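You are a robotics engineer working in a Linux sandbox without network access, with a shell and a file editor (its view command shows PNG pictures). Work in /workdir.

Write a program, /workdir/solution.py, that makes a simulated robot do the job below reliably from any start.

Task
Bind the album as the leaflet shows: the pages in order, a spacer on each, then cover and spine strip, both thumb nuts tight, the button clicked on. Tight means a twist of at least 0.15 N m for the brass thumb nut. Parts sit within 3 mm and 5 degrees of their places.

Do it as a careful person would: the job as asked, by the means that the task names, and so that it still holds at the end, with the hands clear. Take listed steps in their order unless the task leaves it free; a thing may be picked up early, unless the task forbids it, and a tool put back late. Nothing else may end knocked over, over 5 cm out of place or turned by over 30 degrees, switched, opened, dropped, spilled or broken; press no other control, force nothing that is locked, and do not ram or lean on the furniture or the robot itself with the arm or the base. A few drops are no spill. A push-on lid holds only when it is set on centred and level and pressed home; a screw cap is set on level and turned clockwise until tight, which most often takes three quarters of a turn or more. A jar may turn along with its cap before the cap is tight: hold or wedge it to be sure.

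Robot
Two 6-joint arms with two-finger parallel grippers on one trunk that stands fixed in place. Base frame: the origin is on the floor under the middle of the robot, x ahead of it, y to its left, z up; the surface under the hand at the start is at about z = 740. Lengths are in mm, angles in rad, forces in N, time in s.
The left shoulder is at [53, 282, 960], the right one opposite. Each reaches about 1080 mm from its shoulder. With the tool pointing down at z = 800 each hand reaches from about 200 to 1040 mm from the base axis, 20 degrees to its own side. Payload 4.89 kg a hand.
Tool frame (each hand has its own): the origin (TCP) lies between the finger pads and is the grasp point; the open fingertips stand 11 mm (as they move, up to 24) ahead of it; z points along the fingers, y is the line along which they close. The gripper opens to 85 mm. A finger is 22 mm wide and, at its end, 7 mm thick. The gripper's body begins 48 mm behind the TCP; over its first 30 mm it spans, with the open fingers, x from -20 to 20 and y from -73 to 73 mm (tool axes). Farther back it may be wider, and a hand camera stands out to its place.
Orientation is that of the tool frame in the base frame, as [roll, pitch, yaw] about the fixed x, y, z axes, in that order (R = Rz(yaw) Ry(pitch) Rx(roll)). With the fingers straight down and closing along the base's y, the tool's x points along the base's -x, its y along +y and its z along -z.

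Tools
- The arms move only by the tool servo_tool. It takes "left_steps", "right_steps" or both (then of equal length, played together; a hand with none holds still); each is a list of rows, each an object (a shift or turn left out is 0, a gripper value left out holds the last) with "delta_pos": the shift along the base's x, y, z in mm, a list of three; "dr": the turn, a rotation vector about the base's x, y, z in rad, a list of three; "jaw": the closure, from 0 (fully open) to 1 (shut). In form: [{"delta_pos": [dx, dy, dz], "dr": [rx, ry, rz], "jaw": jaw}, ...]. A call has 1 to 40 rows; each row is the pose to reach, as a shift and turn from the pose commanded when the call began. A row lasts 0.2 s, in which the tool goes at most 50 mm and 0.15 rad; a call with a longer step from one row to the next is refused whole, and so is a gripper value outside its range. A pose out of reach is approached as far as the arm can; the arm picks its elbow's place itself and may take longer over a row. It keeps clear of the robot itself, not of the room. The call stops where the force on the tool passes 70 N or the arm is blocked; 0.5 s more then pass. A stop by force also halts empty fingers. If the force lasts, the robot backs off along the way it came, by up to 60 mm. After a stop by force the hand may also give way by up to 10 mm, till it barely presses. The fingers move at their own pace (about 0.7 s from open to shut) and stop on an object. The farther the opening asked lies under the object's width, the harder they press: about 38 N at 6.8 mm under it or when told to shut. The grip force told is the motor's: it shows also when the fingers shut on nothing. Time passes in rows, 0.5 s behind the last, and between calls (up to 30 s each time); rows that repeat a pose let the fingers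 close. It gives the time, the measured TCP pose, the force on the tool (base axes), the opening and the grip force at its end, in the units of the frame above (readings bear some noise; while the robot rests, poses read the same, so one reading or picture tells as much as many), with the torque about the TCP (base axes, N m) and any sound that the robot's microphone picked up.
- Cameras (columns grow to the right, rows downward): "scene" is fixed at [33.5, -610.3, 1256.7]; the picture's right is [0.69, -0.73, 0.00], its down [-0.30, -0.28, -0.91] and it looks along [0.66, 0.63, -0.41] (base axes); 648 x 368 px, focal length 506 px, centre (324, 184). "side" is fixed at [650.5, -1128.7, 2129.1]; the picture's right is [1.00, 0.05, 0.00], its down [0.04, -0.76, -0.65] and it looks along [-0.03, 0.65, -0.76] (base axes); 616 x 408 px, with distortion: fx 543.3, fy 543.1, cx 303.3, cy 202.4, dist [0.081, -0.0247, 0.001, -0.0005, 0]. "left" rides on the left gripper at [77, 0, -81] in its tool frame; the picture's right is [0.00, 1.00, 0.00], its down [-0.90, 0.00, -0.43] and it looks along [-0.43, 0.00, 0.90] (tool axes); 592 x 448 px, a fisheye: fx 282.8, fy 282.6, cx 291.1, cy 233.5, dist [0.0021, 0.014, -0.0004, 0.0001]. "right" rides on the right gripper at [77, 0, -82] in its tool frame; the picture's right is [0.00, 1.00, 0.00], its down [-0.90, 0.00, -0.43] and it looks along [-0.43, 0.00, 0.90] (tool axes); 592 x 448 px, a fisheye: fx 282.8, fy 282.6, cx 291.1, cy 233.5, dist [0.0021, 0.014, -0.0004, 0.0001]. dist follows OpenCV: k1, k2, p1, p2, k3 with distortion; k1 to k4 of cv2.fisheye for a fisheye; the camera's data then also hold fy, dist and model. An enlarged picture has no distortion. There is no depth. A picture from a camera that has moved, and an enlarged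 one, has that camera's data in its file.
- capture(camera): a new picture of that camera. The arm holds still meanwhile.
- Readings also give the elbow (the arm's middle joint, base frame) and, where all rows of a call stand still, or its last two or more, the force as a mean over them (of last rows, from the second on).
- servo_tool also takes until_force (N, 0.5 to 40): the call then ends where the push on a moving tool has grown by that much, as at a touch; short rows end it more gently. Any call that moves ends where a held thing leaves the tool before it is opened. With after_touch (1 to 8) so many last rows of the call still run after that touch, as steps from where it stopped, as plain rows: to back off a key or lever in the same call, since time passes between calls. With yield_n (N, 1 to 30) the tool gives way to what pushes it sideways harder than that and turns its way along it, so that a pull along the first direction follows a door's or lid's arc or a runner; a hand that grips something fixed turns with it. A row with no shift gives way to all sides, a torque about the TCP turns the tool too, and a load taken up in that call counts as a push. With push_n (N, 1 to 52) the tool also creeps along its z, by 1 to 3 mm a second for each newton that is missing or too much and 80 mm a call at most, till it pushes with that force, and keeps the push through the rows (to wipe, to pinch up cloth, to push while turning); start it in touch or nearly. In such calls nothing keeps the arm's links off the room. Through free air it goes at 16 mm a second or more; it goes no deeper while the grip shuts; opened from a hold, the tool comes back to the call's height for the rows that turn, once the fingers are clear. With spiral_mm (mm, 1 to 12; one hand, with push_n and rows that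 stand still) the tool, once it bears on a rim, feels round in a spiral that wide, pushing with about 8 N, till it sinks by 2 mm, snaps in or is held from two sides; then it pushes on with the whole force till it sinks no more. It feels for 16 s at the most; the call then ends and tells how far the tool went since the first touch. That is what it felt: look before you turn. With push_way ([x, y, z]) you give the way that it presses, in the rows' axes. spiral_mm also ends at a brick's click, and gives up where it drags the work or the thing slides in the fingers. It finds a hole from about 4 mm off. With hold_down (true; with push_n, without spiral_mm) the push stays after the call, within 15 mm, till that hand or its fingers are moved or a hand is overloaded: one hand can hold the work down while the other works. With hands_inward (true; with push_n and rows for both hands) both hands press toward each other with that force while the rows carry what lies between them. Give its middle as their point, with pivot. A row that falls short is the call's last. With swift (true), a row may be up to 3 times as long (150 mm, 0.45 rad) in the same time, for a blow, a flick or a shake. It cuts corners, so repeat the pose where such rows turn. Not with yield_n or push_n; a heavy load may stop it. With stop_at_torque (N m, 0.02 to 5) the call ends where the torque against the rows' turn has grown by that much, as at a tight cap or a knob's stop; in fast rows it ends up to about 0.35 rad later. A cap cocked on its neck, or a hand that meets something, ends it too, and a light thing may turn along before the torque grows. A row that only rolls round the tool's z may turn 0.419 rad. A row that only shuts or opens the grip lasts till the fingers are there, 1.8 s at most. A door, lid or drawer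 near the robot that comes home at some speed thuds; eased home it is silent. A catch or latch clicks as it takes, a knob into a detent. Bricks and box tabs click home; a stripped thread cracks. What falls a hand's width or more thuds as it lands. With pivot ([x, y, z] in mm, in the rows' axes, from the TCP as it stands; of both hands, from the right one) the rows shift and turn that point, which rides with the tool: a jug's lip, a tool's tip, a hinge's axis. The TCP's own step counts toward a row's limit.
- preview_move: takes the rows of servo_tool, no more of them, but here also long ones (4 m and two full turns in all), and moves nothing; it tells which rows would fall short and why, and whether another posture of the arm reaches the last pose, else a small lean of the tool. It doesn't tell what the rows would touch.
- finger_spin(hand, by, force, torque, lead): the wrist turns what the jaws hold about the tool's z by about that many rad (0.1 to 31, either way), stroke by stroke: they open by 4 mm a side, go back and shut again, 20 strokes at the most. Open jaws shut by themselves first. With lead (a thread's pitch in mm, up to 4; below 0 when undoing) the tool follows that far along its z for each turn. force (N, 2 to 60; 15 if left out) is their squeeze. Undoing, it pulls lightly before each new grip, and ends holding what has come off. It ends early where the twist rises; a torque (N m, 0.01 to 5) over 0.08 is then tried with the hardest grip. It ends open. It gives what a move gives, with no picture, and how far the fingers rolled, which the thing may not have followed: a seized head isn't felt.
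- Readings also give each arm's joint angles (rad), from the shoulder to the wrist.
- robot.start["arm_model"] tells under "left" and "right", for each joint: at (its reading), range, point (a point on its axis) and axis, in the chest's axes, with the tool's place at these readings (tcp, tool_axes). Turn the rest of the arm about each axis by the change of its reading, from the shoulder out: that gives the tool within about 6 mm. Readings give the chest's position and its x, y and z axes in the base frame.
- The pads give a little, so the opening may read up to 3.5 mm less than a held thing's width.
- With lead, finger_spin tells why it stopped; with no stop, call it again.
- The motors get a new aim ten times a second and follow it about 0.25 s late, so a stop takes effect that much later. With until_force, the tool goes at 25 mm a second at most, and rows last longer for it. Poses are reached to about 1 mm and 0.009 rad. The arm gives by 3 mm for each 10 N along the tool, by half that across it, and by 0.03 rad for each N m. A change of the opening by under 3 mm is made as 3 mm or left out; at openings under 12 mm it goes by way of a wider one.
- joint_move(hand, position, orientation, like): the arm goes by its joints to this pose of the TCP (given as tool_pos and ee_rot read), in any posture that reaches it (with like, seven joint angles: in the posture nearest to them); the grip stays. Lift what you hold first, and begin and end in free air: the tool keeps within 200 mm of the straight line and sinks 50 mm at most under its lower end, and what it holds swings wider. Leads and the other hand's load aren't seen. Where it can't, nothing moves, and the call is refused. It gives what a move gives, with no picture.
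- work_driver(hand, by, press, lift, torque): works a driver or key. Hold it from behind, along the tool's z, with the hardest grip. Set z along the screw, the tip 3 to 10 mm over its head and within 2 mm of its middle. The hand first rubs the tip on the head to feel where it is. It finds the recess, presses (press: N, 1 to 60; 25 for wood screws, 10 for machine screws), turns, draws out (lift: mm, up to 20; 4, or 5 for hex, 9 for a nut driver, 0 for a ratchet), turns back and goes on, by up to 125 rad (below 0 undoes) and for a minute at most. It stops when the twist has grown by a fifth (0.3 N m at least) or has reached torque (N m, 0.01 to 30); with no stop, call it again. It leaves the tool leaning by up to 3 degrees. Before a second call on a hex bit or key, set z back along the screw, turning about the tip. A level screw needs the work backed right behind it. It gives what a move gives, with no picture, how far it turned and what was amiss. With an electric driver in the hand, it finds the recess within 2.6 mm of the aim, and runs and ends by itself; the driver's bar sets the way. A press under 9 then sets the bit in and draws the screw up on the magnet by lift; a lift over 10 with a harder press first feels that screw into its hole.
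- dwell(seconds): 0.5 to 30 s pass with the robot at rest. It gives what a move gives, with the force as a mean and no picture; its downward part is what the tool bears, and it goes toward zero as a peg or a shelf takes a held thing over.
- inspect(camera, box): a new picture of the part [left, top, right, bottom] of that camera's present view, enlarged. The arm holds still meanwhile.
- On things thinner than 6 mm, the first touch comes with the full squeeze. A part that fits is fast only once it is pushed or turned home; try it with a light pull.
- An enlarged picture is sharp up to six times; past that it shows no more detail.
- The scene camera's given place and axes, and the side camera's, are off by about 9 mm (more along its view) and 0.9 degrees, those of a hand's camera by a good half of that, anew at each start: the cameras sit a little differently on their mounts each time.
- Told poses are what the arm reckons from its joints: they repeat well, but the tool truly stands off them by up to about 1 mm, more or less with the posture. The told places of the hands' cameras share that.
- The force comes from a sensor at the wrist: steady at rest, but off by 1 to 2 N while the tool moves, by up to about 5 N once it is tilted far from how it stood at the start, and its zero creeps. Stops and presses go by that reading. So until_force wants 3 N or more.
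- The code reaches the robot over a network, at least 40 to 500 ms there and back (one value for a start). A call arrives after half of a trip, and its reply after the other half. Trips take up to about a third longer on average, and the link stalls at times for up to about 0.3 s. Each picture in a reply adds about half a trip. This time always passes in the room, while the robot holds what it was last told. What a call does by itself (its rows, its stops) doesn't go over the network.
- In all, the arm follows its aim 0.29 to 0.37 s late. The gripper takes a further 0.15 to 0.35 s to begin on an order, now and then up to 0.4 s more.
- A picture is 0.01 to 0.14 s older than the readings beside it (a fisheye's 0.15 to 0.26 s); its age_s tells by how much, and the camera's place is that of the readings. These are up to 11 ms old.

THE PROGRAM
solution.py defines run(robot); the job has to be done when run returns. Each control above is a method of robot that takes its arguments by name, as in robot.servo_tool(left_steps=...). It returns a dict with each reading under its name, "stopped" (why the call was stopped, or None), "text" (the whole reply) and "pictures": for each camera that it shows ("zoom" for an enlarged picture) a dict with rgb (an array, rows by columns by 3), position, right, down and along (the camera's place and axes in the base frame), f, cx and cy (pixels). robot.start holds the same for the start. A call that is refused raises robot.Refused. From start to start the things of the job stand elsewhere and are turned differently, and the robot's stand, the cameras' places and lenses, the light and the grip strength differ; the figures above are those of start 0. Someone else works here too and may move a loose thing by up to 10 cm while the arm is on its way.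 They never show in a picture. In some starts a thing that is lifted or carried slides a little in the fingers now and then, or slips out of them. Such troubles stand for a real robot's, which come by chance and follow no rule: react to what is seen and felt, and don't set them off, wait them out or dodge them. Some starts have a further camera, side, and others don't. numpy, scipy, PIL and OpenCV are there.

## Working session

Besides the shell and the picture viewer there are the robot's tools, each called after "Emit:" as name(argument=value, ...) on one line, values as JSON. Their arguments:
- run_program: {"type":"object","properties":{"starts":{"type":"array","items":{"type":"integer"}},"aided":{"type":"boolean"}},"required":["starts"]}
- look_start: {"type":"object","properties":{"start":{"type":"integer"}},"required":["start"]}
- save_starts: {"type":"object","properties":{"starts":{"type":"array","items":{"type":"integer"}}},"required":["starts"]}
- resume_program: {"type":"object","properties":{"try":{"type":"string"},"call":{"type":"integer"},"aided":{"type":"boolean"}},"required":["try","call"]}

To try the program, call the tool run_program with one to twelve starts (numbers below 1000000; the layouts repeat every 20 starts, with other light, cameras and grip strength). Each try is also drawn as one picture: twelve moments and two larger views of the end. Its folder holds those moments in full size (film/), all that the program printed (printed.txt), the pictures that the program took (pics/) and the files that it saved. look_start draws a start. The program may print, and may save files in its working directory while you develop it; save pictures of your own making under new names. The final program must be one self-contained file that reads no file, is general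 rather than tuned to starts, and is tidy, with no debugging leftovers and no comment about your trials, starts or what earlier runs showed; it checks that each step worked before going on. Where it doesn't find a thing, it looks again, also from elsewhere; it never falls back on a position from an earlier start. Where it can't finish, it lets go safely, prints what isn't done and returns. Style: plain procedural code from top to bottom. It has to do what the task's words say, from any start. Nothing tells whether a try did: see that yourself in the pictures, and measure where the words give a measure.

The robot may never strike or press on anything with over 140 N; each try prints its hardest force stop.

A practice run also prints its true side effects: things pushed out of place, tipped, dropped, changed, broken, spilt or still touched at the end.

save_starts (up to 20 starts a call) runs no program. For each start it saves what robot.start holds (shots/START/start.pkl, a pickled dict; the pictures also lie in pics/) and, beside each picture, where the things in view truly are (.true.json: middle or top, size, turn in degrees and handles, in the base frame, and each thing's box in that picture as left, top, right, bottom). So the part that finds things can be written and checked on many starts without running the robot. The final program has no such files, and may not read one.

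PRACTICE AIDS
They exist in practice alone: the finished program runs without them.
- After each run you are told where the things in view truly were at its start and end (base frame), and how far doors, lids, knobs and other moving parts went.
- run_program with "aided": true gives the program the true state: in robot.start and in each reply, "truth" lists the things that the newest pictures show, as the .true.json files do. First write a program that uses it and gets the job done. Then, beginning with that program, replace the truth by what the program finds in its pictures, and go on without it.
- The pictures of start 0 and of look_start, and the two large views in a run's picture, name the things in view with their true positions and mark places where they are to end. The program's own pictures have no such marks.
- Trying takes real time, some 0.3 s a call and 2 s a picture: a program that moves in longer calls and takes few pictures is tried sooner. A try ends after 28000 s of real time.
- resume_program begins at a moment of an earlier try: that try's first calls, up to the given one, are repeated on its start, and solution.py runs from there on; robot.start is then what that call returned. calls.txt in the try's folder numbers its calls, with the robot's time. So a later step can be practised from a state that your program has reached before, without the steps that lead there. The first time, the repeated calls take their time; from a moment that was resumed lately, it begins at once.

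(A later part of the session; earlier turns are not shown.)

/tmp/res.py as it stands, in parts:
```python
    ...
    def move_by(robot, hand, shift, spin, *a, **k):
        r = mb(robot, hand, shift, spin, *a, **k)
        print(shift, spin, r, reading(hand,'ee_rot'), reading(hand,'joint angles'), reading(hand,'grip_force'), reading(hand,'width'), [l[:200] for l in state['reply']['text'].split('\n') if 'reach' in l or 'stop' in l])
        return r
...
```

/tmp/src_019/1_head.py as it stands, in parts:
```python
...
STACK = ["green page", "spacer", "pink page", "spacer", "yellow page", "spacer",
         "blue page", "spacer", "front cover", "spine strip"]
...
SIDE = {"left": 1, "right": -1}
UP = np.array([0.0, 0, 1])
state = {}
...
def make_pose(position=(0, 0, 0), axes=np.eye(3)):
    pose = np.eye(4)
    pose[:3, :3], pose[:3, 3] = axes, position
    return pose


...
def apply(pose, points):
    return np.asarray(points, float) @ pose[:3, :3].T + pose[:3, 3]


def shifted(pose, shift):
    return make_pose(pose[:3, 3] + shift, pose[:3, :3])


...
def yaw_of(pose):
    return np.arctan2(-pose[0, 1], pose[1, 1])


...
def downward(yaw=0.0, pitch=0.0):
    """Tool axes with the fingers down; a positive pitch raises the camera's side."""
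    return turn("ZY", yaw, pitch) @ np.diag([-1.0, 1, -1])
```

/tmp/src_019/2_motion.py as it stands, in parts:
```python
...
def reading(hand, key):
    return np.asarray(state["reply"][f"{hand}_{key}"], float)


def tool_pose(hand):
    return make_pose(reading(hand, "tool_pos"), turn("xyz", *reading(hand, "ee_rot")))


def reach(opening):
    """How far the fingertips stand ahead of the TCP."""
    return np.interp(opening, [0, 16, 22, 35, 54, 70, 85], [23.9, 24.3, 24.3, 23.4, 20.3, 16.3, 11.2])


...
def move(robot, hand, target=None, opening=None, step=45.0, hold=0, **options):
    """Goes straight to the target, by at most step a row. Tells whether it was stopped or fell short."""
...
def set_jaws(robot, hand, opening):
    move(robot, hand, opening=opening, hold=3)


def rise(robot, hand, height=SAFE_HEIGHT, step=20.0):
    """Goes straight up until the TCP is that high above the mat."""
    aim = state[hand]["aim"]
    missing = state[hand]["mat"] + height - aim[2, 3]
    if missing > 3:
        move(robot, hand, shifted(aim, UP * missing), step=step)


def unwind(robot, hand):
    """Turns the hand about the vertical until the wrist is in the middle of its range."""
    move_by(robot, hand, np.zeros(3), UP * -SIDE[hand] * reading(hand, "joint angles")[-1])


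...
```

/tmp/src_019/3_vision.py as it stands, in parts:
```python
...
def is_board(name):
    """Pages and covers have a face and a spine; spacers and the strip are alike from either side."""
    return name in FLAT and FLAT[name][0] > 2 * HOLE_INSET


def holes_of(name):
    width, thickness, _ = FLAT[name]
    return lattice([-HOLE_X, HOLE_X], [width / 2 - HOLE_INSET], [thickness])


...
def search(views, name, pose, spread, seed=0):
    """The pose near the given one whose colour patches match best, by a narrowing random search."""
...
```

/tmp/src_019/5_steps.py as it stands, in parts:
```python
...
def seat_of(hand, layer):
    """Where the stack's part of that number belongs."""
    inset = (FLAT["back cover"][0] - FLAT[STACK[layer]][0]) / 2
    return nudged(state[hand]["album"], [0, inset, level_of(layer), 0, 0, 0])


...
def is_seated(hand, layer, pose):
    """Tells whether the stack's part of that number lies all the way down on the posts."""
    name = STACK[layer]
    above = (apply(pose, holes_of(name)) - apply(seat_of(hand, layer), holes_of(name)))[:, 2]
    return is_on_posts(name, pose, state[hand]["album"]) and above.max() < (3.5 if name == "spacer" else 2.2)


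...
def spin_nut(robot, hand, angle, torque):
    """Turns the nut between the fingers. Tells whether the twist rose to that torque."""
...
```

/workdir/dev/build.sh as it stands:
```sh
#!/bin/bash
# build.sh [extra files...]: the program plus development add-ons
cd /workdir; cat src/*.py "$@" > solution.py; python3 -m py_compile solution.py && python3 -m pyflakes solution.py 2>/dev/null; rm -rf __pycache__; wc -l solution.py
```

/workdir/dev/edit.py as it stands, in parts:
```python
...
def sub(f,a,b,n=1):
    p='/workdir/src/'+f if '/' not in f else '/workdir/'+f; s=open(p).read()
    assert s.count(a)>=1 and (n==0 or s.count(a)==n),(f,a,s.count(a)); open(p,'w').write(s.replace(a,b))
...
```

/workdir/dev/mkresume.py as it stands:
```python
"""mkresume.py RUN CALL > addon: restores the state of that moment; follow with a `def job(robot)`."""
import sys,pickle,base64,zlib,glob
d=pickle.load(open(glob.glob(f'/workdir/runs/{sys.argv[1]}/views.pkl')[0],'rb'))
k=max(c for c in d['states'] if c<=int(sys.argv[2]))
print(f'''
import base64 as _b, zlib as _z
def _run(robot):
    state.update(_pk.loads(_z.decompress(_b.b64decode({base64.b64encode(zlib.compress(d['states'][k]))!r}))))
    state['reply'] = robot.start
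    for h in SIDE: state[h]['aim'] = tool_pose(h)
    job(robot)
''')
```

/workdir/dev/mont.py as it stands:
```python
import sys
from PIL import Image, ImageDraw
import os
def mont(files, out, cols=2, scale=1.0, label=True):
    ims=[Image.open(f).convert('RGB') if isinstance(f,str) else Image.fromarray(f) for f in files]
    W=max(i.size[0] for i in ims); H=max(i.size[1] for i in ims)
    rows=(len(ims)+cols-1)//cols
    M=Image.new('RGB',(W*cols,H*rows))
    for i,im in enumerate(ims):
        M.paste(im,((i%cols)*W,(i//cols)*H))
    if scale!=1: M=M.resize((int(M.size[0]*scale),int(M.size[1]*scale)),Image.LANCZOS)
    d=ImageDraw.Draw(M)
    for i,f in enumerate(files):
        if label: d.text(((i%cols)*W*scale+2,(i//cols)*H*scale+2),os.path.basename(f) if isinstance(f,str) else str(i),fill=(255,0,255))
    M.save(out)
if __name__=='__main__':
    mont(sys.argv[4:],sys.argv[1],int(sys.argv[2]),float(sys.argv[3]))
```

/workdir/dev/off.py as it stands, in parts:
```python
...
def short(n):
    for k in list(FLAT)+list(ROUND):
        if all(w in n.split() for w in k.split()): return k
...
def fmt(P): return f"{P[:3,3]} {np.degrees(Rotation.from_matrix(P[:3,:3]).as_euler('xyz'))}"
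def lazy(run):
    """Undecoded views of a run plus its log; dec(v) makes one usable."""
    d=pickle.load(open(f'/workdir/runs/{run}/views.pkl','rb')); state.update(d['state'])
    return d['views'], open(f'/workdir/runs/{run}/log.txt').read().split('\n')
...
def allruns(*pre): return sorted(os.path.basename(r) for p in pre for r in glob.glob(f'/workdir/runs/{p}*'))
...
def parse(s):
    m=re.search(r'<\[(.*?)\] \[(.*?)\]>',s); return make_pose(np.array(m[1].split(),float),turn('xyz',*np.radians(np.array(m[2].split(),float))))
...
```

```bash
cd /workdir; awk '$1>=329 && $1<=334' runs/020_start23/log.txt | cut -c1-170; cat > /tmp/t.py <<'EOF'
exec(open('/workdir/dev/off.py').read())
for run in ['020_start23','020_start43']:
    V,L=lazy(run); print(run,len(V),[fmt(state[h]['album']) for h in SIDE])
    last=None
    for v in V[95 if '23' in run else 85:]:
        s=' '.join('%s%s/%d'%(short(t['name'])[:3],[int(z) for z in t['foot_top_z']],t['tilt']) for t in sorted(v['truth'],key=lambda t:(t['name'],t['centre'][0])) if short(t['name']) in ('front cover','spine strip','nut','button') and t['foot_top_z'][0]>770)
        if s!=last: print(v['n'],s)
        last=s
print(V[-1]['truth'][-4:])
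# seated check statistics
from collections import defaultdict
R=defaultdict(list)
for run in allruns('020'):
    V,L=lazy(run)
    for i,l in enumerate(L):
        m=re.search(r' thread (\w+) (\d) = True',l)
        if m:
            x=[x for x in L[i:i+6] if 'measure_flat' in x][0]; k=int(m[2]); P=parse(x.split('=')[-1])
            R[k].append(((apply(P,holes_of(STACK[k]))-apply(seat_of(m[1],k),holes_of(STACK[k])))[:,2].max(),float(x[-5:-1])))
for k in R: print(k,' '.join('%.1f/%.2f'%e for e in R[k]))
EOF
python3 /tmp/t.py | cut -c1-900
```

```text
 329  580.5  thread right 9 = True
 332  584.2  measure_round (v109) posts = (<[602.46 -30.36 761.4 ] [-0. 0. 0.1]>,0.94)
 332  584.2  measure_flat (v109) spine strip = (<[602. -11.7 794.78] [-0.2 1. 0.3]>,0.91)
 332  584.2  !! RETRY spine strip [602.6 -11.6 818.6]
020_start23 146 ['[603.76 -29.59 761.36] [0.   0.   0.07]', '[602.51 -30.18 761.48] [0.   0.   0.11]']
95 fro[789, 804]/5
99 fro[815, 830]/4
100 fro[800, 814]/4
101 fro[793, 807]/4
102 fro[790, 800]/0
107 fro[790, 800]/0 spi[818, 821]/0
108 fro[790, 800]/0 spi[799, 802]/0
109 fro[790, 800]/0 spi[793, 796]/0
118 fro[813, 823]/1 spi[816, 819]/1
119 fro[790, 800]/0 spi[793, 797]/1
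120 fro[790, 800]/0 spi[793, 796]/0
126 fro[790, 800]/0 nut[817, 830]/0 spi[793, 796]/0
127 fro[790, 800]/0 nut[798, 811]/0 spi[793, 796]/0
128 fro[790, 800]/0 nut[796, 809]/0 spi[793, 796]/0
135 fro[790, 800]/0 nut[817, 830]/0 nut[796, 809]/0 spi[793, 796]/0
136 fro[790, 800]/0 nut[798, 811]/0 nut[796, 809]/0 spi[793, 796]/0
137 fro[790, 800]/0 nut[796, 809]/0 nut[796, 809]/0 spi[793, 796]/0
144 fro[790, 800]/0 nut[796, 809]/0 nut[796, 809]/0 but[810, 823]/1 spi[793, 796]/0
145 fro[790, 800]/0 nut[796, 809]/0 nut[796, 809]/0 but[793, 806]/0 spi[793, 796]/0
020_start43 127 ['[604.08 -29.22 761.95] [0.   0.   0.11]', '[603.39 -30.44 761.02] [ 0.    0.   -0.03]']
85 
91 fro[818, 828]/0
92 fro[795, 806]/0
93 fro[790, 800]/0
98 fro[790, 800]/0 spi[818, 821]/0
99 fro[790, 800]/0 spi[799, 802]/0
100 fro[790, 800]/0 spi[793, 796]/0
105 fro[790, 800]/0 nut[817, 830]/1 spi[793, 796]/0
106 fro[790, 800]/0 nut[798, 811]/0 spi[793, 796]/0
107 fro[790, 800]/0 nut[796, 809]/0 spi[793, 796]/0
108 fro[790, 800]/0 nut[796, 809]/0 spi[792, 796]/0
116 fro[790, 800]/0 nut[816, 829]/0 nut[795, 809]/0 spi[792, 796]/0
117 fro[790, 800]/0 nut[798, 811]/0 nut[796, 809]/0 spi[792, 796]/0
118 fro[790, 800]/0 nut[796, 809]/0 nut[796, 809]/0 spi[792, 796]/0
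119 fro[790, 800]/0 nut[795, 809]/0 nut[795, 809]/0 spi[792, 796]/0
125 fro[790, 800]/0 nut[795, 809]/0 nut[795, 809]/0 but[813, 826]/1 spi[792, 796]/0
126 fro[790, 800]/0 nut[795, 809]/0 nut[795, 809]/0 but[793, 806]/0 spi[792, 796]/0
[{'name': 'ivory cover button', 'centre': [599.0, -37.0, 799.0], 'size': [21.0, 21.0, 13.0], 'yaw': 155.0, 'tilt': 0, 'foot_top_z': [793.0, 806.0]}, {'name': 'album back cover', 'centre': [604.0, -30.0, 783.0], 'size': [54.0, 120.0, 43.0], 'yaw': -90.0, 'tilt': 0, 'foot_top_z': [761.0, 804.0]}, {'name': 'album project board', 'centre': [673.0, -30.0, 752.0], 'size': [840.0, 310.0, 24.0], 'yaw': -90.0, 'tilt': 0, 'foot_top_z': [740.0, 764.0]}, {'name': 'album leaflet', 'centre': [943.0, -30.0, 873.0], 'size': [420.0, 193.0, 265.0], 'yaw': -90.0, 'tilt': 0, 'foot_top_z': [740.0, 1005.0]}]
0 -0.2/0.94 -0.2/0.94 0.4/0.87 -0.3/0.91 0.3/0.92 -0.5/0.93 -0.3/0.95 -0.2/0.94 0.3/0.94 -0.2/0.92 -0.2/0.91 -0.2/0.85
1 1.0/0.92 -0.2/0.91 -0.1/0.90 -0.1/0.90 0.3/0.86 -0.4/0.86 -0.1/0.90 0.1/0.90 -0.1/0.84 -0.1/0.87 0.1/0.86 -0.2/0.94
2 -0.1/0.91 -0.2/0.91 -0.3/0.93 -0.3/0.92 0.1/0.91 -0.0/0.94 -0.1/0.91 -0.3/0.93 -0.3/0.93 -0.1/0.94 -0.1/0.94 -0.4/0.94
3 0.3/0.97 0.2/0.92 -0.5/0.90 -0.1/0.93 -0.3/0.91 -0.4/0.91 -0.0/0.91 0.2/0.90 1.1/0.85 0.8/0.87 1.0/0.88 -0.1/0.93
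4 -0.1/0.96 -0.0/0.94 -0.2/0.94 0.0/0.94 0.2/0.94 -0.2/0.96 0.1/0.93 -0.3/0.94 0.0/0.97 -0.0/0.94 0.2/0.94 -0.4/0.93
5 -0.1/0.98 -0.3/0.96 -0.7/0.93 -0.2/0.87 -0.1/0.93 0.5/0.87 -0.3/0.92 0.1/0.85 -0.0/0.93 1.0/0.85 -0.2/0.93 -0.3/0.96
6 -0.0/0.94 -0.1/0.97 -0.4/0.97 -0.1/0.97 0.3/0.95 -0.3/0.94 0.4/0.94 -0.4/0.94 -0.2/0.96 0.2/0.94 0.1/0.97 -0.0/0.93
7 -0.4/0.96 -0.1/0.96 0.3/0.94 -0.3/0.96 -0.7/0.97 0.1/0.95 -0.2/0.90 0.2/0.92 -0.1/0.94 -0.0/0.96 7.1/0.96 -0.2/0.95 -0.4/0.95
8 3.5/0.85 -0.1/0.92 0.3/0.91 -0.2/0.90 0.1/0.90 0.2/0.85 -0.2/0.94 2.7/0.86 -0.5/0.91 0.0/0.89 -0.0/0.92 -0.5/0.93 0.0/0.90 0.8/0.78
9 2.4/0.91 1.5/0.92 0.8/0.94 0.8/0.95 1.0/0.84 1.2/0.93 -0.3/0.91 0.6/0.92 -0.1/0.95 0.5/0.90 0.6/0.92 0.8/0.91 1.1/0.89
```

```bash
cd /workdir; cat > /tmp/e.py <<'EOF'
exec(open('/workdir/dev/edit.py').read())
sub('5_steps.py','(3.5 if name == "spacer" else 2.2)','(1.8 if is_board(name) else 3.8)')
EOF
python3 /tmp/e.py; tail -3 runs/020_start23/calls.txt | cut -c1-200; python3 dev/mkresume.py 020_start23 468 > /tmp/res.py; cat >> /tmp/res.py <<'EOF'
def job(robot):
    hand = 'right'
    for home in state['bound nuts']:
        grasp = make_pose(home + UP * (3 + reach(23)), downward())
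        rise(robot, hand)
        move(robot, hand, shifted(grasp, UP * 30), 33, hold=3)
        move(robot, hand, grasp, step=4, until_force=6)
        set_jaws(robot, hand, 0)
        move(robot, hand, hold=3)
        out = ['%.3f' % reading(hand, 'wrist_torque')[2]]
        y0 = yaw_of(tool_pose(hand))
        for k in range(8):
            move_by(robot, hand, np.zeros(3), UP * -0.012, hold=3)
            out.append('%.3f:%.3f' % (yaw_of(tool_pose(hand)) - y0, reading(hand, 'wrist_torque')[2]))
            if abs(reading(hand, 'wrist_torque')[2]) > 0.24: break
        print(home, out)
        set_jaws(robot, hand, 33)
        move(robot, hand, grasp)
        print(spin_nut(robot, hand, 3, 0.2), state['reply']['text'].split('fingers rolled')[1][:30].split())
        rise(robot, hand); unwind(robot, hand)
EOF
dev/build.sh dev/debug.py /tmp/res.py
```

```text
466 1143.8 s servo_tool
467 1145.0 s servo_tool
468 1148.1 s servo_tool
1529 solution.py
```

Emit:
resume_program(try="020_start23", call=468, aided=true)

```text
start 23: the program ran to its end; ended at 1236 s after 34 calls; force stops 0; side effects: none; picture: runs/021_start23/film.png
truly, at the start (base frame, mm): green album page middle [733.0, 295.0, 762.0], turned -90.0 degrees; kraft spacer middle [733.0, -280.0, 761.0], turned -90.0 degrees; pink album page middle [628.0, 95.0, 762.0], turned -90.0 degrees; kraft spacer middle [733.0, -327.0, 761.0], turned -90.0 degrees; yellow album page middle [761.0, 145.0, 762.0], turned -90.0 degrees; kraft spacer middle [733.0, -374.0, 761.0], turned -90.0 degrees; blue album page middle [628.0, 195.0, 762.0], turned -90.0 degrees; kraft spacer middle [761.0, -233.0, 761.0], turned -90.0 degrees; album front cover middle [628.0, -155.0, 764.0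], turned -90.0 degrees; red spine strip middle [628.0, -230.0, 760.0], turned -90.0 degrees; brass thumb nut middle [738.0, -43.0, 755.0], turned -77.0 degrees; brass thumb nut middle [811.0, -65.0, 755.0], turned -9.0 degrees; ivory cover button middle [714.0, 24.0, 755.0], turned -115.0 degrees; album back cover middle [603.0, -30.0, 783.0], turned -90.0 degrees; album project board middle [673.0, -30.0, 752.0], turned -90.0 degrees
truly, at the end (base frame, mm): green album page middle [604.0, -30.0, 767.0], turned -89.0 degrees; kraft spacer middle [604.0, -11.0, 768.0], turned -89.0 degrees; pink album page middle [604.0, -30.0, 774.0], turned -89.0 degrees; kraft spacer middle [604.0, -11.0, 775.0], turned -89.0 degrees; yellow album page middle [604.0, -30.0, 780.0], turned -89.0 degrees; kraft spacer middle [604.0, -12.0, 781.0], turned -89.0 degrees; blue album page middle [604.0, -30.0, 787.0], turned -89.0 degrees; kraft spacer middle [603.0, -12.0, 788.0], turned -89.0 degrees; album front cover middle [604.0, -30.0, 795.0], turned -89.0 degrees; red spine strip middle [604.0, -12.0, 794.0], turned -90.0 degrees; brass thumb nut middle [643.0, -11.0, 803.0], turned 106.0 degrees; brass thumb nut middle [563.0, -12.0, 802.0], turned -30.0 degrees; ivory cover button middle [599.0, -38.0, 800.0], turned 155.0 degrees; album back cover middle [603.0, -30.0, 783.0], turned -89.0 degrees; album project board middle [673.0, -30.0, 752.0], turned -90.0 degrees; album leaflet middle [943.0, -30.0, 873.0], turned -90.0 degrees
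[642.7 -11.4 796.1] ['0.010', '-0.007:0.090', '-0.023:0.120', '-0.028:0.110', '-0.042:0.120', '-0.058:0.120', '-0.065:0.100', '-0.079:0.110', '-0.093:0.120']
True [':', '0.0', 'strokes:', '2', 'stopped:', 'the']
[562.5 -11.3 796.1] ['-0.010', '-0.007:0.070', '-0.020:0.100', '-0.027:0.080', '-0.044:0.100', '-0.059:0.110', '-0.066:0.080', '-0.082:0.110', '-0.091:0.080']
True [':', '0.0', 'strokes:', '2', 'stopped:', 'the']
  34 1235.4 END real 348 s, cpu 2 s ; retries: 0
```

```bash
cd /workdir; python3 dev/mkresume.py 020_start23 468 > /tmp/res.py; cat >> /tmp/res.py <<'EOF'
def yaws(robot, home):
    T = robot.capture(camera='right')['truth']
    n = min((t for t in T if 'nut' in t['name']), key=lambda t: np.linalg.norm(np.array(t['centre']) - home))
    return '%d/%d' % (n['yaw'], [t for t in T if 'strip' in t['name']][0]['yaw'])
def job(robot):
    hand = 'right'
    for home, way in zip(state['bound nuts'], (-1, 1)):
        grasp = make_pose(home + UP * (3 + reach(23)), downward())
        rise(robot, hand)
        move(robot, hand, shifted(grasp, UP * 30), 33, hold=3)
        move(robot, hand, grasp, step=4, until_force=6)
        out = [yaws(robot, home)]
        set_jaws(robot, hand, 0)
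        move(robot, hand, hold=3)
        out += ['%.2f %s F%s g%s' % (reading(hand, 'wrist_torque')[2], yaws(robot, home), reading(hand, 'wrist_force'), reading(hand, 'grip_force'))]
        y0 = yaw_of(tool_pose(hand))
        for k in range(14):
            move_by(robot, hand, np.zeros(3), UP * 0.04 * way)
            out.append('%.0f: %.2f %s' % (np.degrees(yaw_of(tool_pose(hand)) - y0), reading(hand, 'wrist_torque')[2], yaws(robot, home)))
            if abs(reading(hand, 'wrist_torque')[2]) > 0.4: break
        print(home, ' | '.join(out))
        set_jaws(robot, hand, 33)
        print(yaws(robot, home))
        rise(robot, hand); unwind(robot, hand)
EOF
dev/build.sh dev/debug.py /tmp/res.py; grep -l -i "torque" runs/00[1-9]*/printed.txt runs/01[0-3]*/printed.txt | head
```

```text
1533 solution.py
runs/002_start0/printed.txt
runs/003_start0/printed.txt
```

Emit:
resume_program(try="020_start23", call=468, aided=true)

```text
start 23: the program ran to its end; ended at 1228 s after 76 calls; force stops 0; side effects: none; picture: runs/022_start23/film.png
truly, at the start (base frame, mm): green album page middle [733.0, 295.0, 762.0], turned -90.0 degrees; kraft spacer middle [733.0, -280.0, 761.0], turned -90.0 degrees; pink album page middle [628.0, 95.0, 762.0], turned -90.0 degrees; kraft spacer middle [733.0, -327.0, 761.0], turned -90.0 degrees; yellow album page middle [761.0, 145.0, 762.0], turned -90.0 degrees; kraft spacer middle [733.0, -374.0, 761.0], turned -90.0 degrees; blue album page middle [628.0, 195.0, 762.0], turned -90.0 degrees; kraft spacer middle [761.0, -233.0, 761.0], turned -90.0 degrees; album front cover middle [628.0, -155.0, 764.0], turned -90.0 degrees; red spine strip middle [628.0, -230.0, 760.0], turned -90.0 degrees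; brass thumb nut middle [738.0, -43.0, 755.0], turned -77.0 degrees; brass thumb nut middle [811.0, -65.0, 755.0], turned -9.0 degrees; ivory cover button middle [714.0, 24.0, 755.0], turned -115.0 degrees; album back cover middle [603.0, -30.0, 783.0], turned -90.0 degrees; album project board middle [673.0, -30.0, 752.0], turned -90.0 degrees
truly, at the end (base frame, mm): green album page middle [604.0, -30.0, 767.0], turned -89.0 degrees; pink album page middle [604.0, -30.0, 774.0], turned -89.0 degrees; kraft spacer middle [604.0, -11.0, 775.0], turned -89.0 degrees; yellow album page middle [604.0, -30.0, 780.0], turned -89.0 degrees; blue album page middle [604.0, -30.0, 787.0], turned -89.0 degrees; kraft spacer middle [603.0, -12.0, 788.0], turned -89.0 degrees; album front cover middle [604.0, -30.0, 795.0], turned -89.0 degrees; red spine strip middle [604.0, -12.0, 794.0], turned -90.0 degrees; brass thumb nut middle [643.0, -11.0, 803.0], turned 85.0 degrees; brass thumb nut middle [563.0, -12.0, 802.0], turned 9.0 degrees; ivory cover button middle [599.0, -38.0, 800.0], turned 155.0 degrees; album back cover middle [603.0, -30.0, 783.0], turned -89.0 degrees; album project board middle [673.0, -30.0, 752.0], turned -90.0 degrees; album leaflet middle [943.0, -30.0, 873.0], turned -90.0 degrees
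[642.7 -11.4 796.1] 113/-90 | 0.02 113/-91 F[-1.  -0.6 -0.3] g42.4 | -2: 0.19 111/-91 | -4: 0.18 109/-91 | -6: 0.21 107/-91 | -9: 0.25 105/-91 | -11: 0.25 103/-91 | -13: 0.27 101/-91 | -16: 0.28 98/-91 | -18: 0.30 96/-91 | -20: 0.35 94/-91 | -22: 0.34 92/-91 | -25: 0.37 90/-91 | -27: 0.36 88/-91 | -29: 0.34 86/-91 | -31: 0.39 84/-91
83/-91
[562.5 -11.3 796.1] -24/-91 | 0.00 -23/-90 F[-1.5 -1.4  0.2] g43.0 | 2: -0.16 -21/-90 | 4: -0.16 -18/-90 | 6: -0.12 -17/-90 | 9: -0.13 -14/-90 | 11: -0.14 -12/-90 | 13: -0.12 -10/-90 | 16: -0.11 -7/-90 | 18: -0.11 -5/-90 | 20: -0.09 -3/-90 | 23: -0.09 0/-90 | 25: -0.09 2/-90 | 27: -0.09 4/-90 | 30: -0.08 7/-90 | 32: -0.07 9/-90
9/-90
  76 1228.2 END real 387 s, cpu 1 s ; retries: 0
```

```bash
cd /workdir; grep -il "crack" runs/*/printed.txt runs/*/log.txt; for r in 004 005 006 007 008 009 010; do for f in runs/$r*/printed.txt; do echo "== $f $(wc -l < $f)"; done; done; grep -i "torque" runs/003_start0/printed.txt | cut -c1-200 | tail -12
```

```text
== runs/004_start0/printed.txt 0
== runs/005_start0/printed.txt 0
== runs/006_start0/printed.txt 0
== runs/007_start11/printed.txt 0
== runs/007_start2/printed.txt 0
== runs/007_start9/printed.txt 0
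== runs/008_start0/printed.txt 2
== runs/008_start1/printed.txt 2
== runs/008_start11/printed.txt 2
== runs/008_start9/printed.txt 2
== runs/009_start1/printed.txt 1
== runs/010_start1/printed.txt 1
left_wrist_torque: [0.06, 0.15, -0.02]
right_wrist_torque: [0.02, 0.0, 0.02]
```

```bash
cd /workdir; python3 dev/mkresume.py 020_start23 468 > /tmp/res.py; cat >> /tmp/res.py <<'EOF'
def yaws(robot, home):
    T = robot.capture(camera='right')['truth']
    n = min((t for t in T if 'nut' in t['name']), key=lambda t: np.linalg.norm(np.array(t['centre']) - home))
    return '%d/%d' % (n['yaw'], [t for t in T if 'strip' in t['name']][0]['yaw'])
def job(robot):
    hand = 'right'
    for i, home in enumerate(state['bound nuts']):
        grasp = make_pose(home + UP * (3 + reach(23)), downward())
        rise(robot, hand)
        move(robot, hand, shifted(grasp, UP * 30), 33, hold=3)
        move(robot, hand, grasp, step=4, until_force=6)
        out = [yaws(robot, home)]
        for tq in [(0.25, 0.3, 0.35, 0.35, 0.4, 0.5, 0.6, 0.8, 1.0, 1.5), (0.35, 0.35)][i]:
            ok = spin_nut(robot, hand, 3, tq)
            t = state['reply']['text']
            out.append('%.2f %s %s %s %s' % (tq, ok or state['reply']['stopped'], re.search(r'rolled: (\S+)', t)[1], yaws(robot, home), re.findall('heard:.*', t)))
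            move(robot, hand, make_pose(grasp[:3, 3], downward(yaw_of(state[hand]['aim']))), step=4)
        if i:
            move(robot, hand, grasp)
            set_jaws(robot, hand, 0); move(robot, hand, hold=3)
            for k in range(4):
                move_by(robot, hand, np.zeros(3), UP * -0.04)
                out.append('%.2f %s' % (reading(hand, 'wrist_torque')[2], yaws(robot, home)))
            set_jaws(robot, hand, 33)
        print(home, ' | '.join(out))
        rise(robot, hand); unwind(robot, hand)
EOF
dev/build.sh dev/debug.py /tmp/res.py
```

```text
1535 solution.py
```

Emit:
resume_program(try="020_start23", call=468, aided=true)

```text
start 23: the program ran to its end; ended at 1400 s after 58 calls; force stops 0; side effects: none; picture: runs/023_start23/film.png
truly, at the start (base frame, mm): green album page middle [733.0, 295.0, 762.0], turned -90.0 degrees; kraft spacer middle [733.0, -280.0, 761.0], turned -90.0 degrees; pink album page middle [628.0, 95.0, 762.0], turned -90.0 degrees; kraft spacer middle [733.0, -327.0, 761.0], turned -90.0 degrees; yellow album page middle [761.0, 145.0, 762.0], turned -90.0 degrees; kraft spacer middle [733.0, -374.0, 761.0], turned -90.0 degrees; blue album page middle [628.0, 195.0, 762.0], turned -90.0 degrees; kraft spacer middle [761.0, -233.0, 761.0], turned -90.0 degrees; album front cover middle [628.0, -155.0, 764.0], turned -90.0 degrees; red spine strip middle [628.0, -230.0, 760.0], turned -90.0 degrees; brass thumb nut middle [738.0, -43.0, 755.0], turned -77.0 degrees; brass thumb nut middle [811.0, -65.0, 755.0], turned -9.0 degrees; ivory cover button middle [714.0, 24.0, 755.0], turned -115.0 degrees; album back cover middle [603.0, -30.0, 783.0], turned -90.0 degrees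; album project board middle [673.0, -30.0, 752.0], turned -90.0 degrees
truly, at the end (base frame, mm): green album page middle [603.0, -31.0, 767.0], turned -90.0 degrees; pink album page middle [604.0, -30.0, 774.0], turned -90.0 degrees; kraft spacer middle [604.0, -11.0, 775.0], turned -90.0 degrees; yellow album page middle [604.0, -31.0, 780.0], turned -90.0 degrees; kraft spacer middle [604.0, -12.0, 781.0], turned -90.0 degrees; blue album page middle [604.0, -31.0, 787.0], turned -90.0 degrees; kraft spacer middle [604.0, -12.0, 788.0], turned -90.0 degrees; album front cover middle [604.0, -31.0, 795.0], turned -90.0 degrees; red spine strip middle [604.0, -12.0, 794.0], turned -91.0 degrees; brass thumb nut middle [643.0, -12.0, 803.0], turned 53.0 degrees; brass thumb nut middle [563.0, -11.0, 802.0], turned -57.0 degrees; ivory cover button middle [598.0, -39.0, 800.0], turned 154.0 degrees; album back cover middle [603.0, -31.0, 783.0], turned -90.0 degrees; album project board middle [673.0, -30.0, 752.0], turned -90.0 degrees; album leaflet middle [943.0, -30.0, 873.0], turned -90.0 degrees
[642.7 -11.4 796.1] 113/-90 | 0.25 True 0.0 107/-90 [] | 0.30 True 0.0 100/-90 [] | 0.35 True 0.0 92/-90 [] | 0.35 True 0.0 85/-90 [] | 0.40 True 0.087 78/-90 [] | 0.50 True 0.087 71/-91 [] | 0.60 True 1.902 66/-90 [] | 0.80 None 3.002 60/-91 [] | 1.00 None 3.002 56/-91 [] | 1.50 None 3.002 54/-90 []
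[562.5 -11.3 796.1] -12/-90 | 0.35 True 0.209 -42/-91 [] | 0.35 True 0.0 -51/-90 [] | 0.22 -53/-91 | 0.23 -55/-91 | 0.28 -56/-91 | 0.27 -57/-91
  58 1399.4 END real 895 s, cpu 1 s ; retries: 0
```

```bash
cd /workdir; cat > /tmp/t.py <<'EOF'
exec(open('/workdir/dev/off.py').read())
for run in allruns('020'):
    V,L=lazy(run); out=[];last=None
    for v in V:
        N=sorted([t for t in v['truth'] if 'nut' in t['name'] and 790<t['foot_top_z'][0]<800],key=lambda t:-t['centre'][0])
        s='/'.join('%d'%t['yaw'] for t in N)
        if s!=last and s: out.append('v%d:%s'%(v['n'],s))
        last=s
    print(run[9:],' '.join(out))
EOF
python3 /tmp/t.py | cut -c1-300; grep -h finger_spin runs/023_start23/calls.txt | tr '\n' ' '
```

```text
23 v127:-18 v128:163 v129:113 v136:113/45 v137:113/-141 v138:113/-27 v145:113/-26
33 v105:-50 v106:129 v107:-147 v116:-148/106 v117:-148/-75 v118:-147/-4
34 v111:160 v112:-22 v113:149 v120:148/-117 v121:148/64 v122:149/152 v129:149/151
40 v105:-135 v106:45 v107:179 v114:178/173 v115:178/-7 v116:178/62 v127:178/61
41 v108:-14 v109:165 v110:-67 v117:-68/-21 v118:-69/159 v119:-67/-62
43 v106:-17 v107:163 v108:-109 v117:-110/47 v118:-109/-142 v119:-108/-56
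44 v114:-42 v115:138 v116:-141 v123:-141/26 v124:-141/-154 v125:-141/-74
45 v111:140 v112:-39 v113:49 v120:48/113 v121:48/-66 v122:49/62
46 v108:163 v109:-7 v110:71 v117:70/-173 v118:70/9 v119:71/139
47 v105:1 v106:179 v107:-101 v114:-101/-123 v115:-101/56 v116:-100/132
48 v122:162 v123:-18 v124:59 v131:59/-121 v132:59/59 v133:60/133
49 v107:164 v108:-17 v109:77 v116:76/-99 v117:76/82 v118:77/152 v125:76/152
390 748.2 s finger_spin 393 813.2 s finger_spin 396 839.5 s finger_spin 397 852.8 s finger_spin 424 964.7 s finger_spin 427 1030.6 s finger_spin 430 1067.9 s finger_spin 431 1080.9 s finger_spin 472 1167.4 s finger_spin 475 1182.3 s finger_spin 478 1197.4 s finger_spin 481 1212.4 s finger_spin 484 1228.4 s finger_spin 487 1243.1 s finger_spin 490 1270.6 s finger_spin 493 1290.5 s finger_spin 496 1311.2 s finger_spin 499 1337.9 s finger_spin 507 1364.5 s finger_spin 510 1379.5 s finger_spin 
```

```bash
cd /workdir; python3 dev/mkresume.py 020_start23 468 > /tmp/res.py; cat > /tmp/common.py <<'EOF'
def yaws(robot, home):
    T = robot.capture(camera='right')['truth']
    n = min((t for t in T if 'nut' in t['name']), key=lambda t: np.linalg.norm(np.array(t['centre']) - home))
    return '%d/%d' % (n['yaw'], [t for t in T if 'strip' in t['name']][0]['yaw'])
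def goto(robot, home, hand='right'):
    grasp = make_pose(home + UP * (3 + reach(23)), downward())
    rise(robot, hand); unwind(robot, hand)
    move(robot, hand, shifted(grasp, UP * 30), 33, hold=3)
    move(robot, hand, grasp, step=4, until_force=6)
    return grasp
def probe(robot, home, ways=(-1,), hand='right', dw=(0.5, 1, 2, 4, 8)):
    set_jaws(robot, hand, 0); move(robot, hand, hold=3)
    for way in ways:
        out = [yaws(robot, home)]
        move_by(robot, hand, np.zeros(3), UP * 0.05 * way)
        out.append('%.2f' % reading(hand, 'wrist_torque')[2])
        for s in dw:
            state['reply'] = robot.dwell(seconds=s); out.append('%.2f' % reading(hand, 'wrist_torque')[2])
        print('probe', int(home[0]), way, ' '.join(out), yaws(robot, home))
    set_jaws(robot, hand, 33)
EOF
cat /tmp/common.py >> /tmp/res.py; cat >> /tmp/res.py <<'EOF'
def job(robot):
    a, b = state['bound nuts']; hand = 'right'
    goto(robot, b); probe(robot, b)
    g = goto(robot, a); probe(robot, a)
    for k in range(2):
        for _ in range(2): spin_nut(robot, hand, 3, 0.3)
        move(robot, hand, g); probe(robot, a, (-1, 1, -1) if k else (-1,))
    goto(robot, b); probe(robot, b, (-1, 1))
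    rise(robot, hand)
EOF
dev/build.sh dev/debug.py /tmp/res.py
```

```text
1538 solution.py
```

Emit:
resume_program(try="020_start23", call=468, aided=true)

```text
start 23: the program ran to its end; ended at 1436 s after 97 calls; force stops 0; side effects: none; picture: runs/024_start23/film.png
truly, at the start (base frame, mm): green album page middle [733.0, 295.0, 762.0], turned -90.0 degrees; kraft spacer middle [733.0, -280.0, 761.0], turned -90.0 degrees; pink album page middle [628.0, 95.0, 762.0], turned -90.0 degrees; kraft spacer middle [733.0, -327.0, 761.0], turned -90.0 degrees; yellow album page middle [761.0, 145.0, 762.0], turned -90.0 degrees; kraft spacer middle [733.0, -374.0, 761.0], turned -90.0 degrees; blue album page middle [628.0, 195.0, 762.0], turned -90.0 degrees; kraft spacer middle [761.0, -233.0, 761.0], turned -90.0 degrees; album front cover middle [628.0, -155.0, 764.0], turned -90.0 degrees; red spine strip middle [628.0, -230.0, 760.0], turned -90.0 degrees; brass thumb nut middle [738.0, -43.0, 755.0], turned -77.0 degrees; brass thumb nut middle [811.0, -65.0, 755.0], turned -9.0 degrees; ivory cover button middle [714.0, 24.0, 755.0], turned -115.0 degrees; album back cover middle [603.0, -30.0, 783.0], turned -90.0 degrees; album project board middle [673.0, -30.0, 752.0], turned -90.0 degrees
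truly, at the end (base frame, mm): green album page middle [603.0, -30.0, 767.0], turned -89.0 degrees; pink album page middle [603.0, -30.0, 774.0], turned -89.0 degrees; kraft spacer middle [604.0, -11.0, 775.0], turned -89.0 degrees; yellow album page middle [604.0, -30.0, 780.0], turned -89.0 degrees; kraft spacer middle [603.0, -12.0, 781.0], turned -89.0 degrees; blue album page middle [603.0, -30.0, 787.0], turned -89.0 degrees; kraft spacer middle [603.0, -12.0, 788.0], turned -90.0 degrees; album front cover middle [603.0, -30.0, 795.0], turned -89.0 degrees; red spine strip middle [604.0, -12.0, 794.0], turned -90.0 degrees; brass thumb nut middle [643.0, -11.0, 803.0], turned 82.0 degrees; brass thumb nut middle [563.0, -12.0, 802.0], turned -21.0 degrees; ivory cover button middle [598.0, -38.0, 800.0], turned 155.0 degrees; album back cover middle [603.0, -30.0, 783.0], turned -89.0 degrees; album project board middle [673.0, -30.0, 752.0], turned -90.0 degrees; album leaflet middle [943.0, -30.0, 873.0], turned -90.0 degrees
probe 562 -1 -25/-90 0.13 0.07 0.05 0.04 0.02 0.01 -26/-91
probe 642 -1 113/-91 0.23 0.10 0.09 0.09 0.09 0.08 110/-91
probe 642 -1 97/-90 0.13 0.09 0.08 0.05 0.03 0.01 96/-91
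probe 642 -1 83/-90 0.32 0.14 0.12 0.12 0.11 0.09 82/-91
probe 642 1 82/-91 -0.17 -0.06 -0.06 -0.04 -0.02 -0.01 83/-90
probe 642 -1 83/-90 0.32 0.14 0.10 0.11 0.11 0.11 81/-91
probe 562 -1 -19/-91 0.18 0.09 0.08 0.08 0.08 0.06 -23/-91
probe 562 1 -23/-91 -0.07 -0.05 -0.04 -0.04 -0.01 -0.01 -21/-90
  97 1436.0 END real 1014 s, cpu 1 s ; retries: 0
```

```bash
cd /workdir; python3 dev/mkresume.py 020_start23 468 > /tmp/res.py; cat /tmp/common.py >> /tmp/res.py; cat >> /tmp/res.py <<'EOF'
def slow(robot, home, torques, hand='right'):
    goto(robot, home); out = [yaws(robot, home)]
    set_jaws(robot, hand, 0)
    for tq in torques:
        state['reply'] = robot.dwell(seconds=6); t0 = reading(hand, 'wrist_torque')[2]; y0 = yaw_of(tool_pose(hand))
        rows = [{'dr': [0, 0, -0.02 * (k + 1)]} for k in range(40)]
        state['reply'] = r = robot.servo_tool(right_steps=rows, stop_at_torque=tq)
        state[hand]['aim'] = tool_pose(hand)
        out.append('%.2f+%.2f: turned %.0f, then %.2f %s' % (t0, tq, np.degrees(yaw_of(tool_pose(hand)) - y0), reading(hand, 'wrist_torque')[2], yaws(robot, home)))
    print(int(home[0]), ' | '.join(out), r['stopped'])
    set_jaws(robot, hand, 33)
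def job(robot):
    a, b = state['bound nuts']
    slow(robot, a, (0.1, 0.15, 0.2, 0.25, 0.3))
    slow(robot, b, (0.1, 0.15, 0.2, 0.25, 0.3))
    slow(robot, a, (0.15, 0.2, 0.25))
    slow(robot, b, (0.15, 0.2, 0.25))
    rise(robot, 'right')
EOF
dev/build.sh dev/debug.py /tmp/res.py
```

```text
1547 solution.py
```

Emit:
resume_program(try="020_start23", call=468, aided=true)

```text
start 23: the program ran to its end; ended at 1342 s after 76 calls; force stops 0; side effects: none; picture: runs/025_start23/film.png
truly, at the start (base frame, mm): green album page middle [733.0, 295.0, 762.0], turned -90.0 degrees; kraft spacer middle [733.0, -280.0, 761.0], turned -90.0 degrees; pink album page middle [628.0, 95.0, 762.0], turned -90.0 degrees; kraft spacer middle [733.0, -327.0, 761.0], turned -90.0 degrees; yellow album page middle [761.0, 145.0, 762.0], turned -90.0 degrees; kraft spacer middle [733.0, -374.0, 761.0], turned -90.0 degrees; blue album page middle [628.0, 195.0, 762.0], turned -90.0 degrees; kraft spacer middle [761.0, -233.0, 761.0], turned -90.0 degrees; album front cover middle [628.0, -155.0, 764.0], turned -90.0 degrees; red spine strip middle [628.0, -230.0, 760.0], turned -90.0 degrees; brass thumb nut middle [738.0, -43.0, 755.0], turned -77.0 degrees; brass thumb nut middle [811.0, -65.0, 755.0], turned -9.0 degrees; ivory cover button middle [714.0, 24.0, 755.0], turned -115.0 degrees; album back cover middle [603.0, -30.0, 783.0], turned -90.0 degrees; album project board middle [673.0, -30.0, 752.0], turned -90.0 degrees
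truly, at the end (base frame, mm): green album page middle [604.0, -30.0, 767.0], turned -91.0 degrees; pink album page middle [604.0, -30.0, 774.0], turned -90.0 degrees; kraft spacer middle [605.0, -11.0, 775.0], turned -90.0 degrees; yellow album page middle [604.0, -30.0, 780.0], turned -90.0 degrees; kraft spacer middle [604.0, -12.0, 781.0], turned -91.0 degrees; blue album page middle [604.0, -30.0, 787.0], turned -90.0 degrees; kraft spacer middle [604.0, -12.0, 788.0], turned -91.0 degrees; album front cover middle [604.0, -30.0, 795.0], turned -91.0 degrees; red spine strip middle [605.0, -12.0, 794.0], turned -91.0 degrees; brass thumb nut middle [644.0, -11.0, 803.0], turned 108.0 degrees; brass thumb nut middle [564.0, -11.0, 802.0], turned -28.0 degrees; ivory cover button middle [599.0, -38.0, 800.0], turned 154.0 degrees; album back cover middle [604.0, -30.0, 783.0], turned -91.0 degrees; album project board middle [673.0, -30.0, 752.0], turned -90.0 degrees; album leaflet middle [943.0, -30.0, 873.0], turned -90.0 degrees
642 113/-90 | 0.01+0.10: turned -1, then -0.06 112/-91 | 0.00+0.15: turned -1, then -0.07 112/-91 | 0.00+0.20: turned -1, then -0.05 111/-91 | 0.00+0.25: turned -1, then -0.07 110/-90 | -0.02+0.30: turned -2, then -0.06 109/-90 stopped in row 4 (right hand): the torque grew by the amount asked; the commanded pose is now the measured one
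562 -23/-90 | -0.02+0.10: turned -1, then -0.06 -24/-91 | 0.00+0.15: turned -1, then -0.07 -24/-91 | -0.01+0.20: turned -1, then -0.07 -25/-91 | 0.01+0.25: turned -1, then -0.07 -26/-91 | -0.01+0.30: turned -1, then -0.07 -27/-91 stopped in row 4 (right hand): the torque grew by the amount asked; the commanded pose is now the measured one
642 109/-91 | -0.04+0.15: turned -3, then -0.06 109/-91 | 0.00+0.20: turned -1, then -0.07 109/-91 | -0.01+0.25: turned -1, then -0.08 108/-90 stopped in row 3 (right hand): the torque grew by the amount asked; the commanded pose is now the measured one
562 -26/-90 | -0.05+0.15: turned -3, then -0.07 -26/-91 | -0.01+0.20: turned -1, then -0.11 -27/-91 | -0.01+0.25: turned -2, then -0.09 -28/-91 stopped in row 4 (right hand): the torque grew by the amount asked; the commanded pose is now the measured one
  76 1341.4 END real 703 s, cpu 1 s ; retries: 0
```

```bash
cd /workdir; for r in runs/020*; do echo -n "${r##*start}:$(grep -o "w 0.0 [0-9.]*" $r/log.txt | tail -1 | cut -d' ' -f3):$(wc -l < $r/calls.txt) "; done; echo; grep -ho "w 0.0 [0-9.]*" runs/01[4-9]*/log.txt | cut -d' ' -f3 | sort -n | sed -n '1p;$p'
```

```text
23:32.7:468 33:24.7:407 34:19.4:422 40:28.9:415 41:31.8:409 43:26.1:410 44:23.7:429 45:31.0:418 46:28.9:409 47:22.9:400 48:22.4:451 49:27.0:408 

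34.8
```

```bash
cd /workdir; cat > /tmp/ham.py <<'EOF'
def job(robot):
    hand = 'right'
    for home, torques in zip(state['bound nuts'], [(0.25,) * 10, (0.25, 0.3, 0.35, 0.4, 0.45, 0.5) + (1.0,) * 6]):
        grasp = goto(robot, home); out = [yaws(robot, home)]
        for tq in torques:
            ok = spin_nut(robot, hand, 3, tq); t = state['reply']['text']
            out.append('%.2f %s %s %s %s' % (tq, ok or state['reply']['stopped'], re.search(r'rolled: (\S+)', t)[1], yaws(robot, home), ''.join(re.findall('heard:.*', t))))
        print(int(home[0]), ' | '.join(out), 'drift', (tool_pose(hand) - grasp)[:3, 3], np.degrees(yaw_of(tool_pose(hand))))
    rise(robot, hand)
EOF
python3 dev/mkresume.py 020_start23 468 > /tmp/res.py; dev/build.sh dev/debug.py /tmp/res.py /tmp/common.py /tmp/ham.py
```

```text
1538 solution.py
```

Emit:
resume_program(try="020_start23", call=468, aided=true)

```text
start 23: the program ran to its end; ended at 1526 s after 54 calls; force stops 0; side effects: none; picture: runs/026_start23/film.png
truly, at the start (base frame, mm): green album page middle [733.0, 295.0, 762.0], turned -90.0 degrees; kraft spacer middle [733.0, -280.0, 761.0], turned -90.0 degrees; pink album page middle [628.0, 95.0, 762.0], turned -90.0 degrees; kraft spacer middle [733.0, -327.0, 761.0], turned -90.0 degrees; yellow album page middle [761.0, 145.0, 762.0], turned -90.0 degrees; kraft spacer middle [733.0, -374.0, 761.0], turned -90.0 degrees; blue album page middle [628.0, 195.0, 762.0], turned -90.0 degrees; kraft spacer middle [761.0, -233.0, 761.0], turned -90.0 degrees; album front cover middle [628.0, -155.0, 764.0], turned -90.0 degrees; red spine strip middle [628.0, -230.0, 760.0], turned -90.0 degrees; brass thumb nut middle [738.0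, -43.0, 755.0], turned -77.0 degrees; brass thumb nut middle [811.0, -65.0, 755.0], turned -9.0 degrees; ivory cover button middle [714.0, 24.0, 755.0], turned -115.0 degrees; album back cover middle [603.0, -30.0, 783.0], turned -90.0 degrees; album project board middle [673.0, -30.0, 752.0], turned -90.0 degrees
truly, at the end (base frame, mm): green album page middle [604.0, -30.0, 767.0], turned -91.0 degrees; kraft spacer middle [605.0, -11.0, 768.0], turned -91.0 degrees; pink album page middle [604.0, -30.0, 774.0], turned -91.0 degrees; kraft spacer middle [605.0, -11.0, 775.0], turned -91.0 degrees; yellow album page middle [604.0, -30.0, 780.0], turned -91.0 degrees; kraft spacer middle [604.0, -12.0, 781.0], turned -91.0 degrees; blue album page middle [604.0, -30.0, 787.0], turned -91.0 degrees; kraft spacer middle [604.0, -12.0, 788.0], turned -91.0 degrees; album front cover middle [604.0, -30.0, 795.0], turned -91.0 degrees; red spine strip middle [605.0, -12.0, 794.0], turned -91.0 degrees; brass thumb nut middle [644.0, -12.0, 803.0], turned 69.0 degrees; brass thumb nut middle [564.0, -11.0, 802.0], turned -113.0 degrees; ivory cover button middle [599.0, -38.0, 800.0], turned 154.0 degrees; album back cover middle [604.0, -30.0, 783.0], turned -91.0 degrees; album project board middle [673.0, -30.0, 752.0], turned -90.0 degrees; album leaflet middle [943.0, -30.0, 873.0], turned -90.0 degrees
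642 113/-90 | 0.25 True 0.0 106/-90  | 0.25 True 0.0 101/-90  | 0.25 True 0.0 94/-90  | 0.25 True 0.0 89/-90  | 0.25 True 0.0 85/-90  | 0.25 True 0.0 80/-90  | 0.25 True 0.0 76/-90  | 0.25 True 0.0 73/-90  | 0.25 True 0.0 71/-90  | 0.25 True 0.0 69/-91  drift [-0.  -0.3  3.5] -45.53587815948203
562 -19/-91 | 0.25 True 0.0 -30/-90  | 0.30 True 0.0 -38/-90  | 0.35 True 0.0 -46/-90  | 0.40 True 0.0 -56/-90  | 0.45 True 0.07 -68/-90  | 0.50 True 0.087 -77/-90  | 1.00 None 3.002 -90/-91  | 1.00 None 3.002 -97/-91  | 1.00 None 3.002 -102/-91  | 1.00 None 3.002 -106/-91  | 1.00 None 3.002 -109/-91  | 1.00 None 3.002 -113/-91  drift [0.8 1.3 0.5] -62.49324868211151
  54 1526.0 END real 1065 s, cpu 1 s ; retries: 0
```

```bash
cd /workdir; cat > /tmp/ham.py <<'EOF'
def job(robot):
    hand = 'right'
    for home in state['bound nuts']:
        grasp = goto(robot, home); out = [yaws(robot, home)]
        zero = reading(hand, 'wrist_torque')[2]
        set_jaws(robot, hand, 0); out.append('g%.0f' % reading(hand, 'grip_force'))
        for k in range(40):
            move_by(robot, hand, np.zeros(3), UP * -0.04)
            out.append('%.0f' % (100 * (reading(hand, 'wrist_torque')[2] - zero)))
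            if k % 5 == 4: out.append('[%s]' % yaws(robot, home))
        print(int(home[0]), ' '.join(out), reading(hand, 'wrist_force'))
        set_jaws(robot, hand, 33)
    rise(robot, hand)
EOF
python3 dev/mkresume.py 020_start34 422 > /tmp/res.py; dev/build.sh dev/debug.py /tmp/res.py /tmp/common.py /tmp/ham.py
```

```text
1542 solution.py
```

Emit:
resume_program(try="020_start34", call=422, aided=true)

```text
start 34: the program ran to its end; ended at 1157 s after 110 calls; force stops 0; side effects: none; picture: runs/027_start34/film.png
truly, at the start (base frame, mm): green album page middle [683.0, 295.0, 762.0], turned -90.0 degrees; kraft spacer middle [683.0, -280.0, 761.0], turned -90.0 degrees; pink album page middle [578.0, 95.0, 762.0], turned -90.0 degrees; kraft spacer middle [683.0, -327.0, 761.0], turned -90.0 degrees; yellow album page middle [711.0, 145.0, 762.0], turned -90.0 degrees; kraft spacer middle [683.0, -374.0, 761.0], turned -90.0 degrees; blue album page middle [578.0, 195.0, 762.0], turned -90.0 degrees; kraft spacer middle [711.0, -233.0, 761.0], turned -90.0 degrees; album front cover middle [578.0, -155.0, 764.0], turned -90.0 degrees; red spine strip middle [578.0, -230.0, 760.0], turned -90.0 degrees; brass thumb nut middle [731.0, 52.0, 755.0], turned 151.0 degrees; brass thumb nut middle [769.0, -136.0, 755.0], turned 92.0 degrees; ivory cover button middle [749.0, 93.0, 755.0], turned 94.0 degrees; album back cover middle [553.0, -30.0, 783.0], turned -90.0 degrees; album leaflet middle [893.0, -30.0, 873.0], turned -90.0 degrees; album project board middle [623.0, -30.0, 752.0], turned -90.0 degrees
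truly, at the end (base frame, mm): green album page middle [553.0, -31.0, 767.0], turned -90.0 degrees; kraft spacer middle [553.0, -11.0, 775.0], turned -90.0 degrees; pink album page middle [552.0, -30.0, 774.0], turned -90.0 degrees; kraft spacer middle [553.0, -11.0, 768.0], turned -90.0 degrees; yellow album page middle [553.0, -30.0, 780.0], turned -90.0 degrees; kraft spacer middle [553.0, -12.0, 781.0], turned -90.0 degrees; blue album page middle [553.0, -30.0, 786.0], turned -90.0 degrees; kraft spacer middle [553.0, -11.0, 788.0], turned -90.0 degrees; album front cover middle [553.0, -30.0, 795.0], turned -90.0 degrees; red spine strip middle [554.0, -12.0, 794.0], turned -90.0 degrees; brass thumb nut middle [593.0, -12.0, 802.0], turned 87.0 degrees; brass thumb nut middle [513.0, -11.0, 802.0], turned 150.0 degrees; ivory cover button middle [548.0, -38.0, 799.0], turned 4.0 degrees; album back cover middle [553.0, -31.0, 783.0], turned -91.0 degrees; album project board middle [623.0, -30.0, 752.0], turned -90.0 degrees; album leaflet middle [893.0, -30.0, 873.0], turned -90.0 degrees
593 149/-89 g29 3 -2 6 10 9 [146/-90] 15 14 15 13 19 [135/-90] 18 17 24 22 24 [125/-90] 21 21 24 23 22 [114/-91] 22 26 30 27 28 [103/-91] 28 30 31 31 29 [95/-91] 30 31 28 32 26 [90/-91] 25 23 23 21 19 [86/-91] [ 0.2 -0.2  0.7]
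512 150/-90 g29 -2 9 14 30 44 [150/-90] 40 37 36 33 29 [150/-90] 29 25 22 21 16 [150/-90] 14 13 6 5 -2 [150/-90] -5 6 21 31 44 [150/-91] 38 38 33 31 28 [150/-91] 29 22 20 17 15 [150/-91] 14 11 7 4 1 [150/-90] [ 0.4 -0.8  0.5]
 110 1156.7 END real 390 s, cpu 2 s ; retries: 0
```

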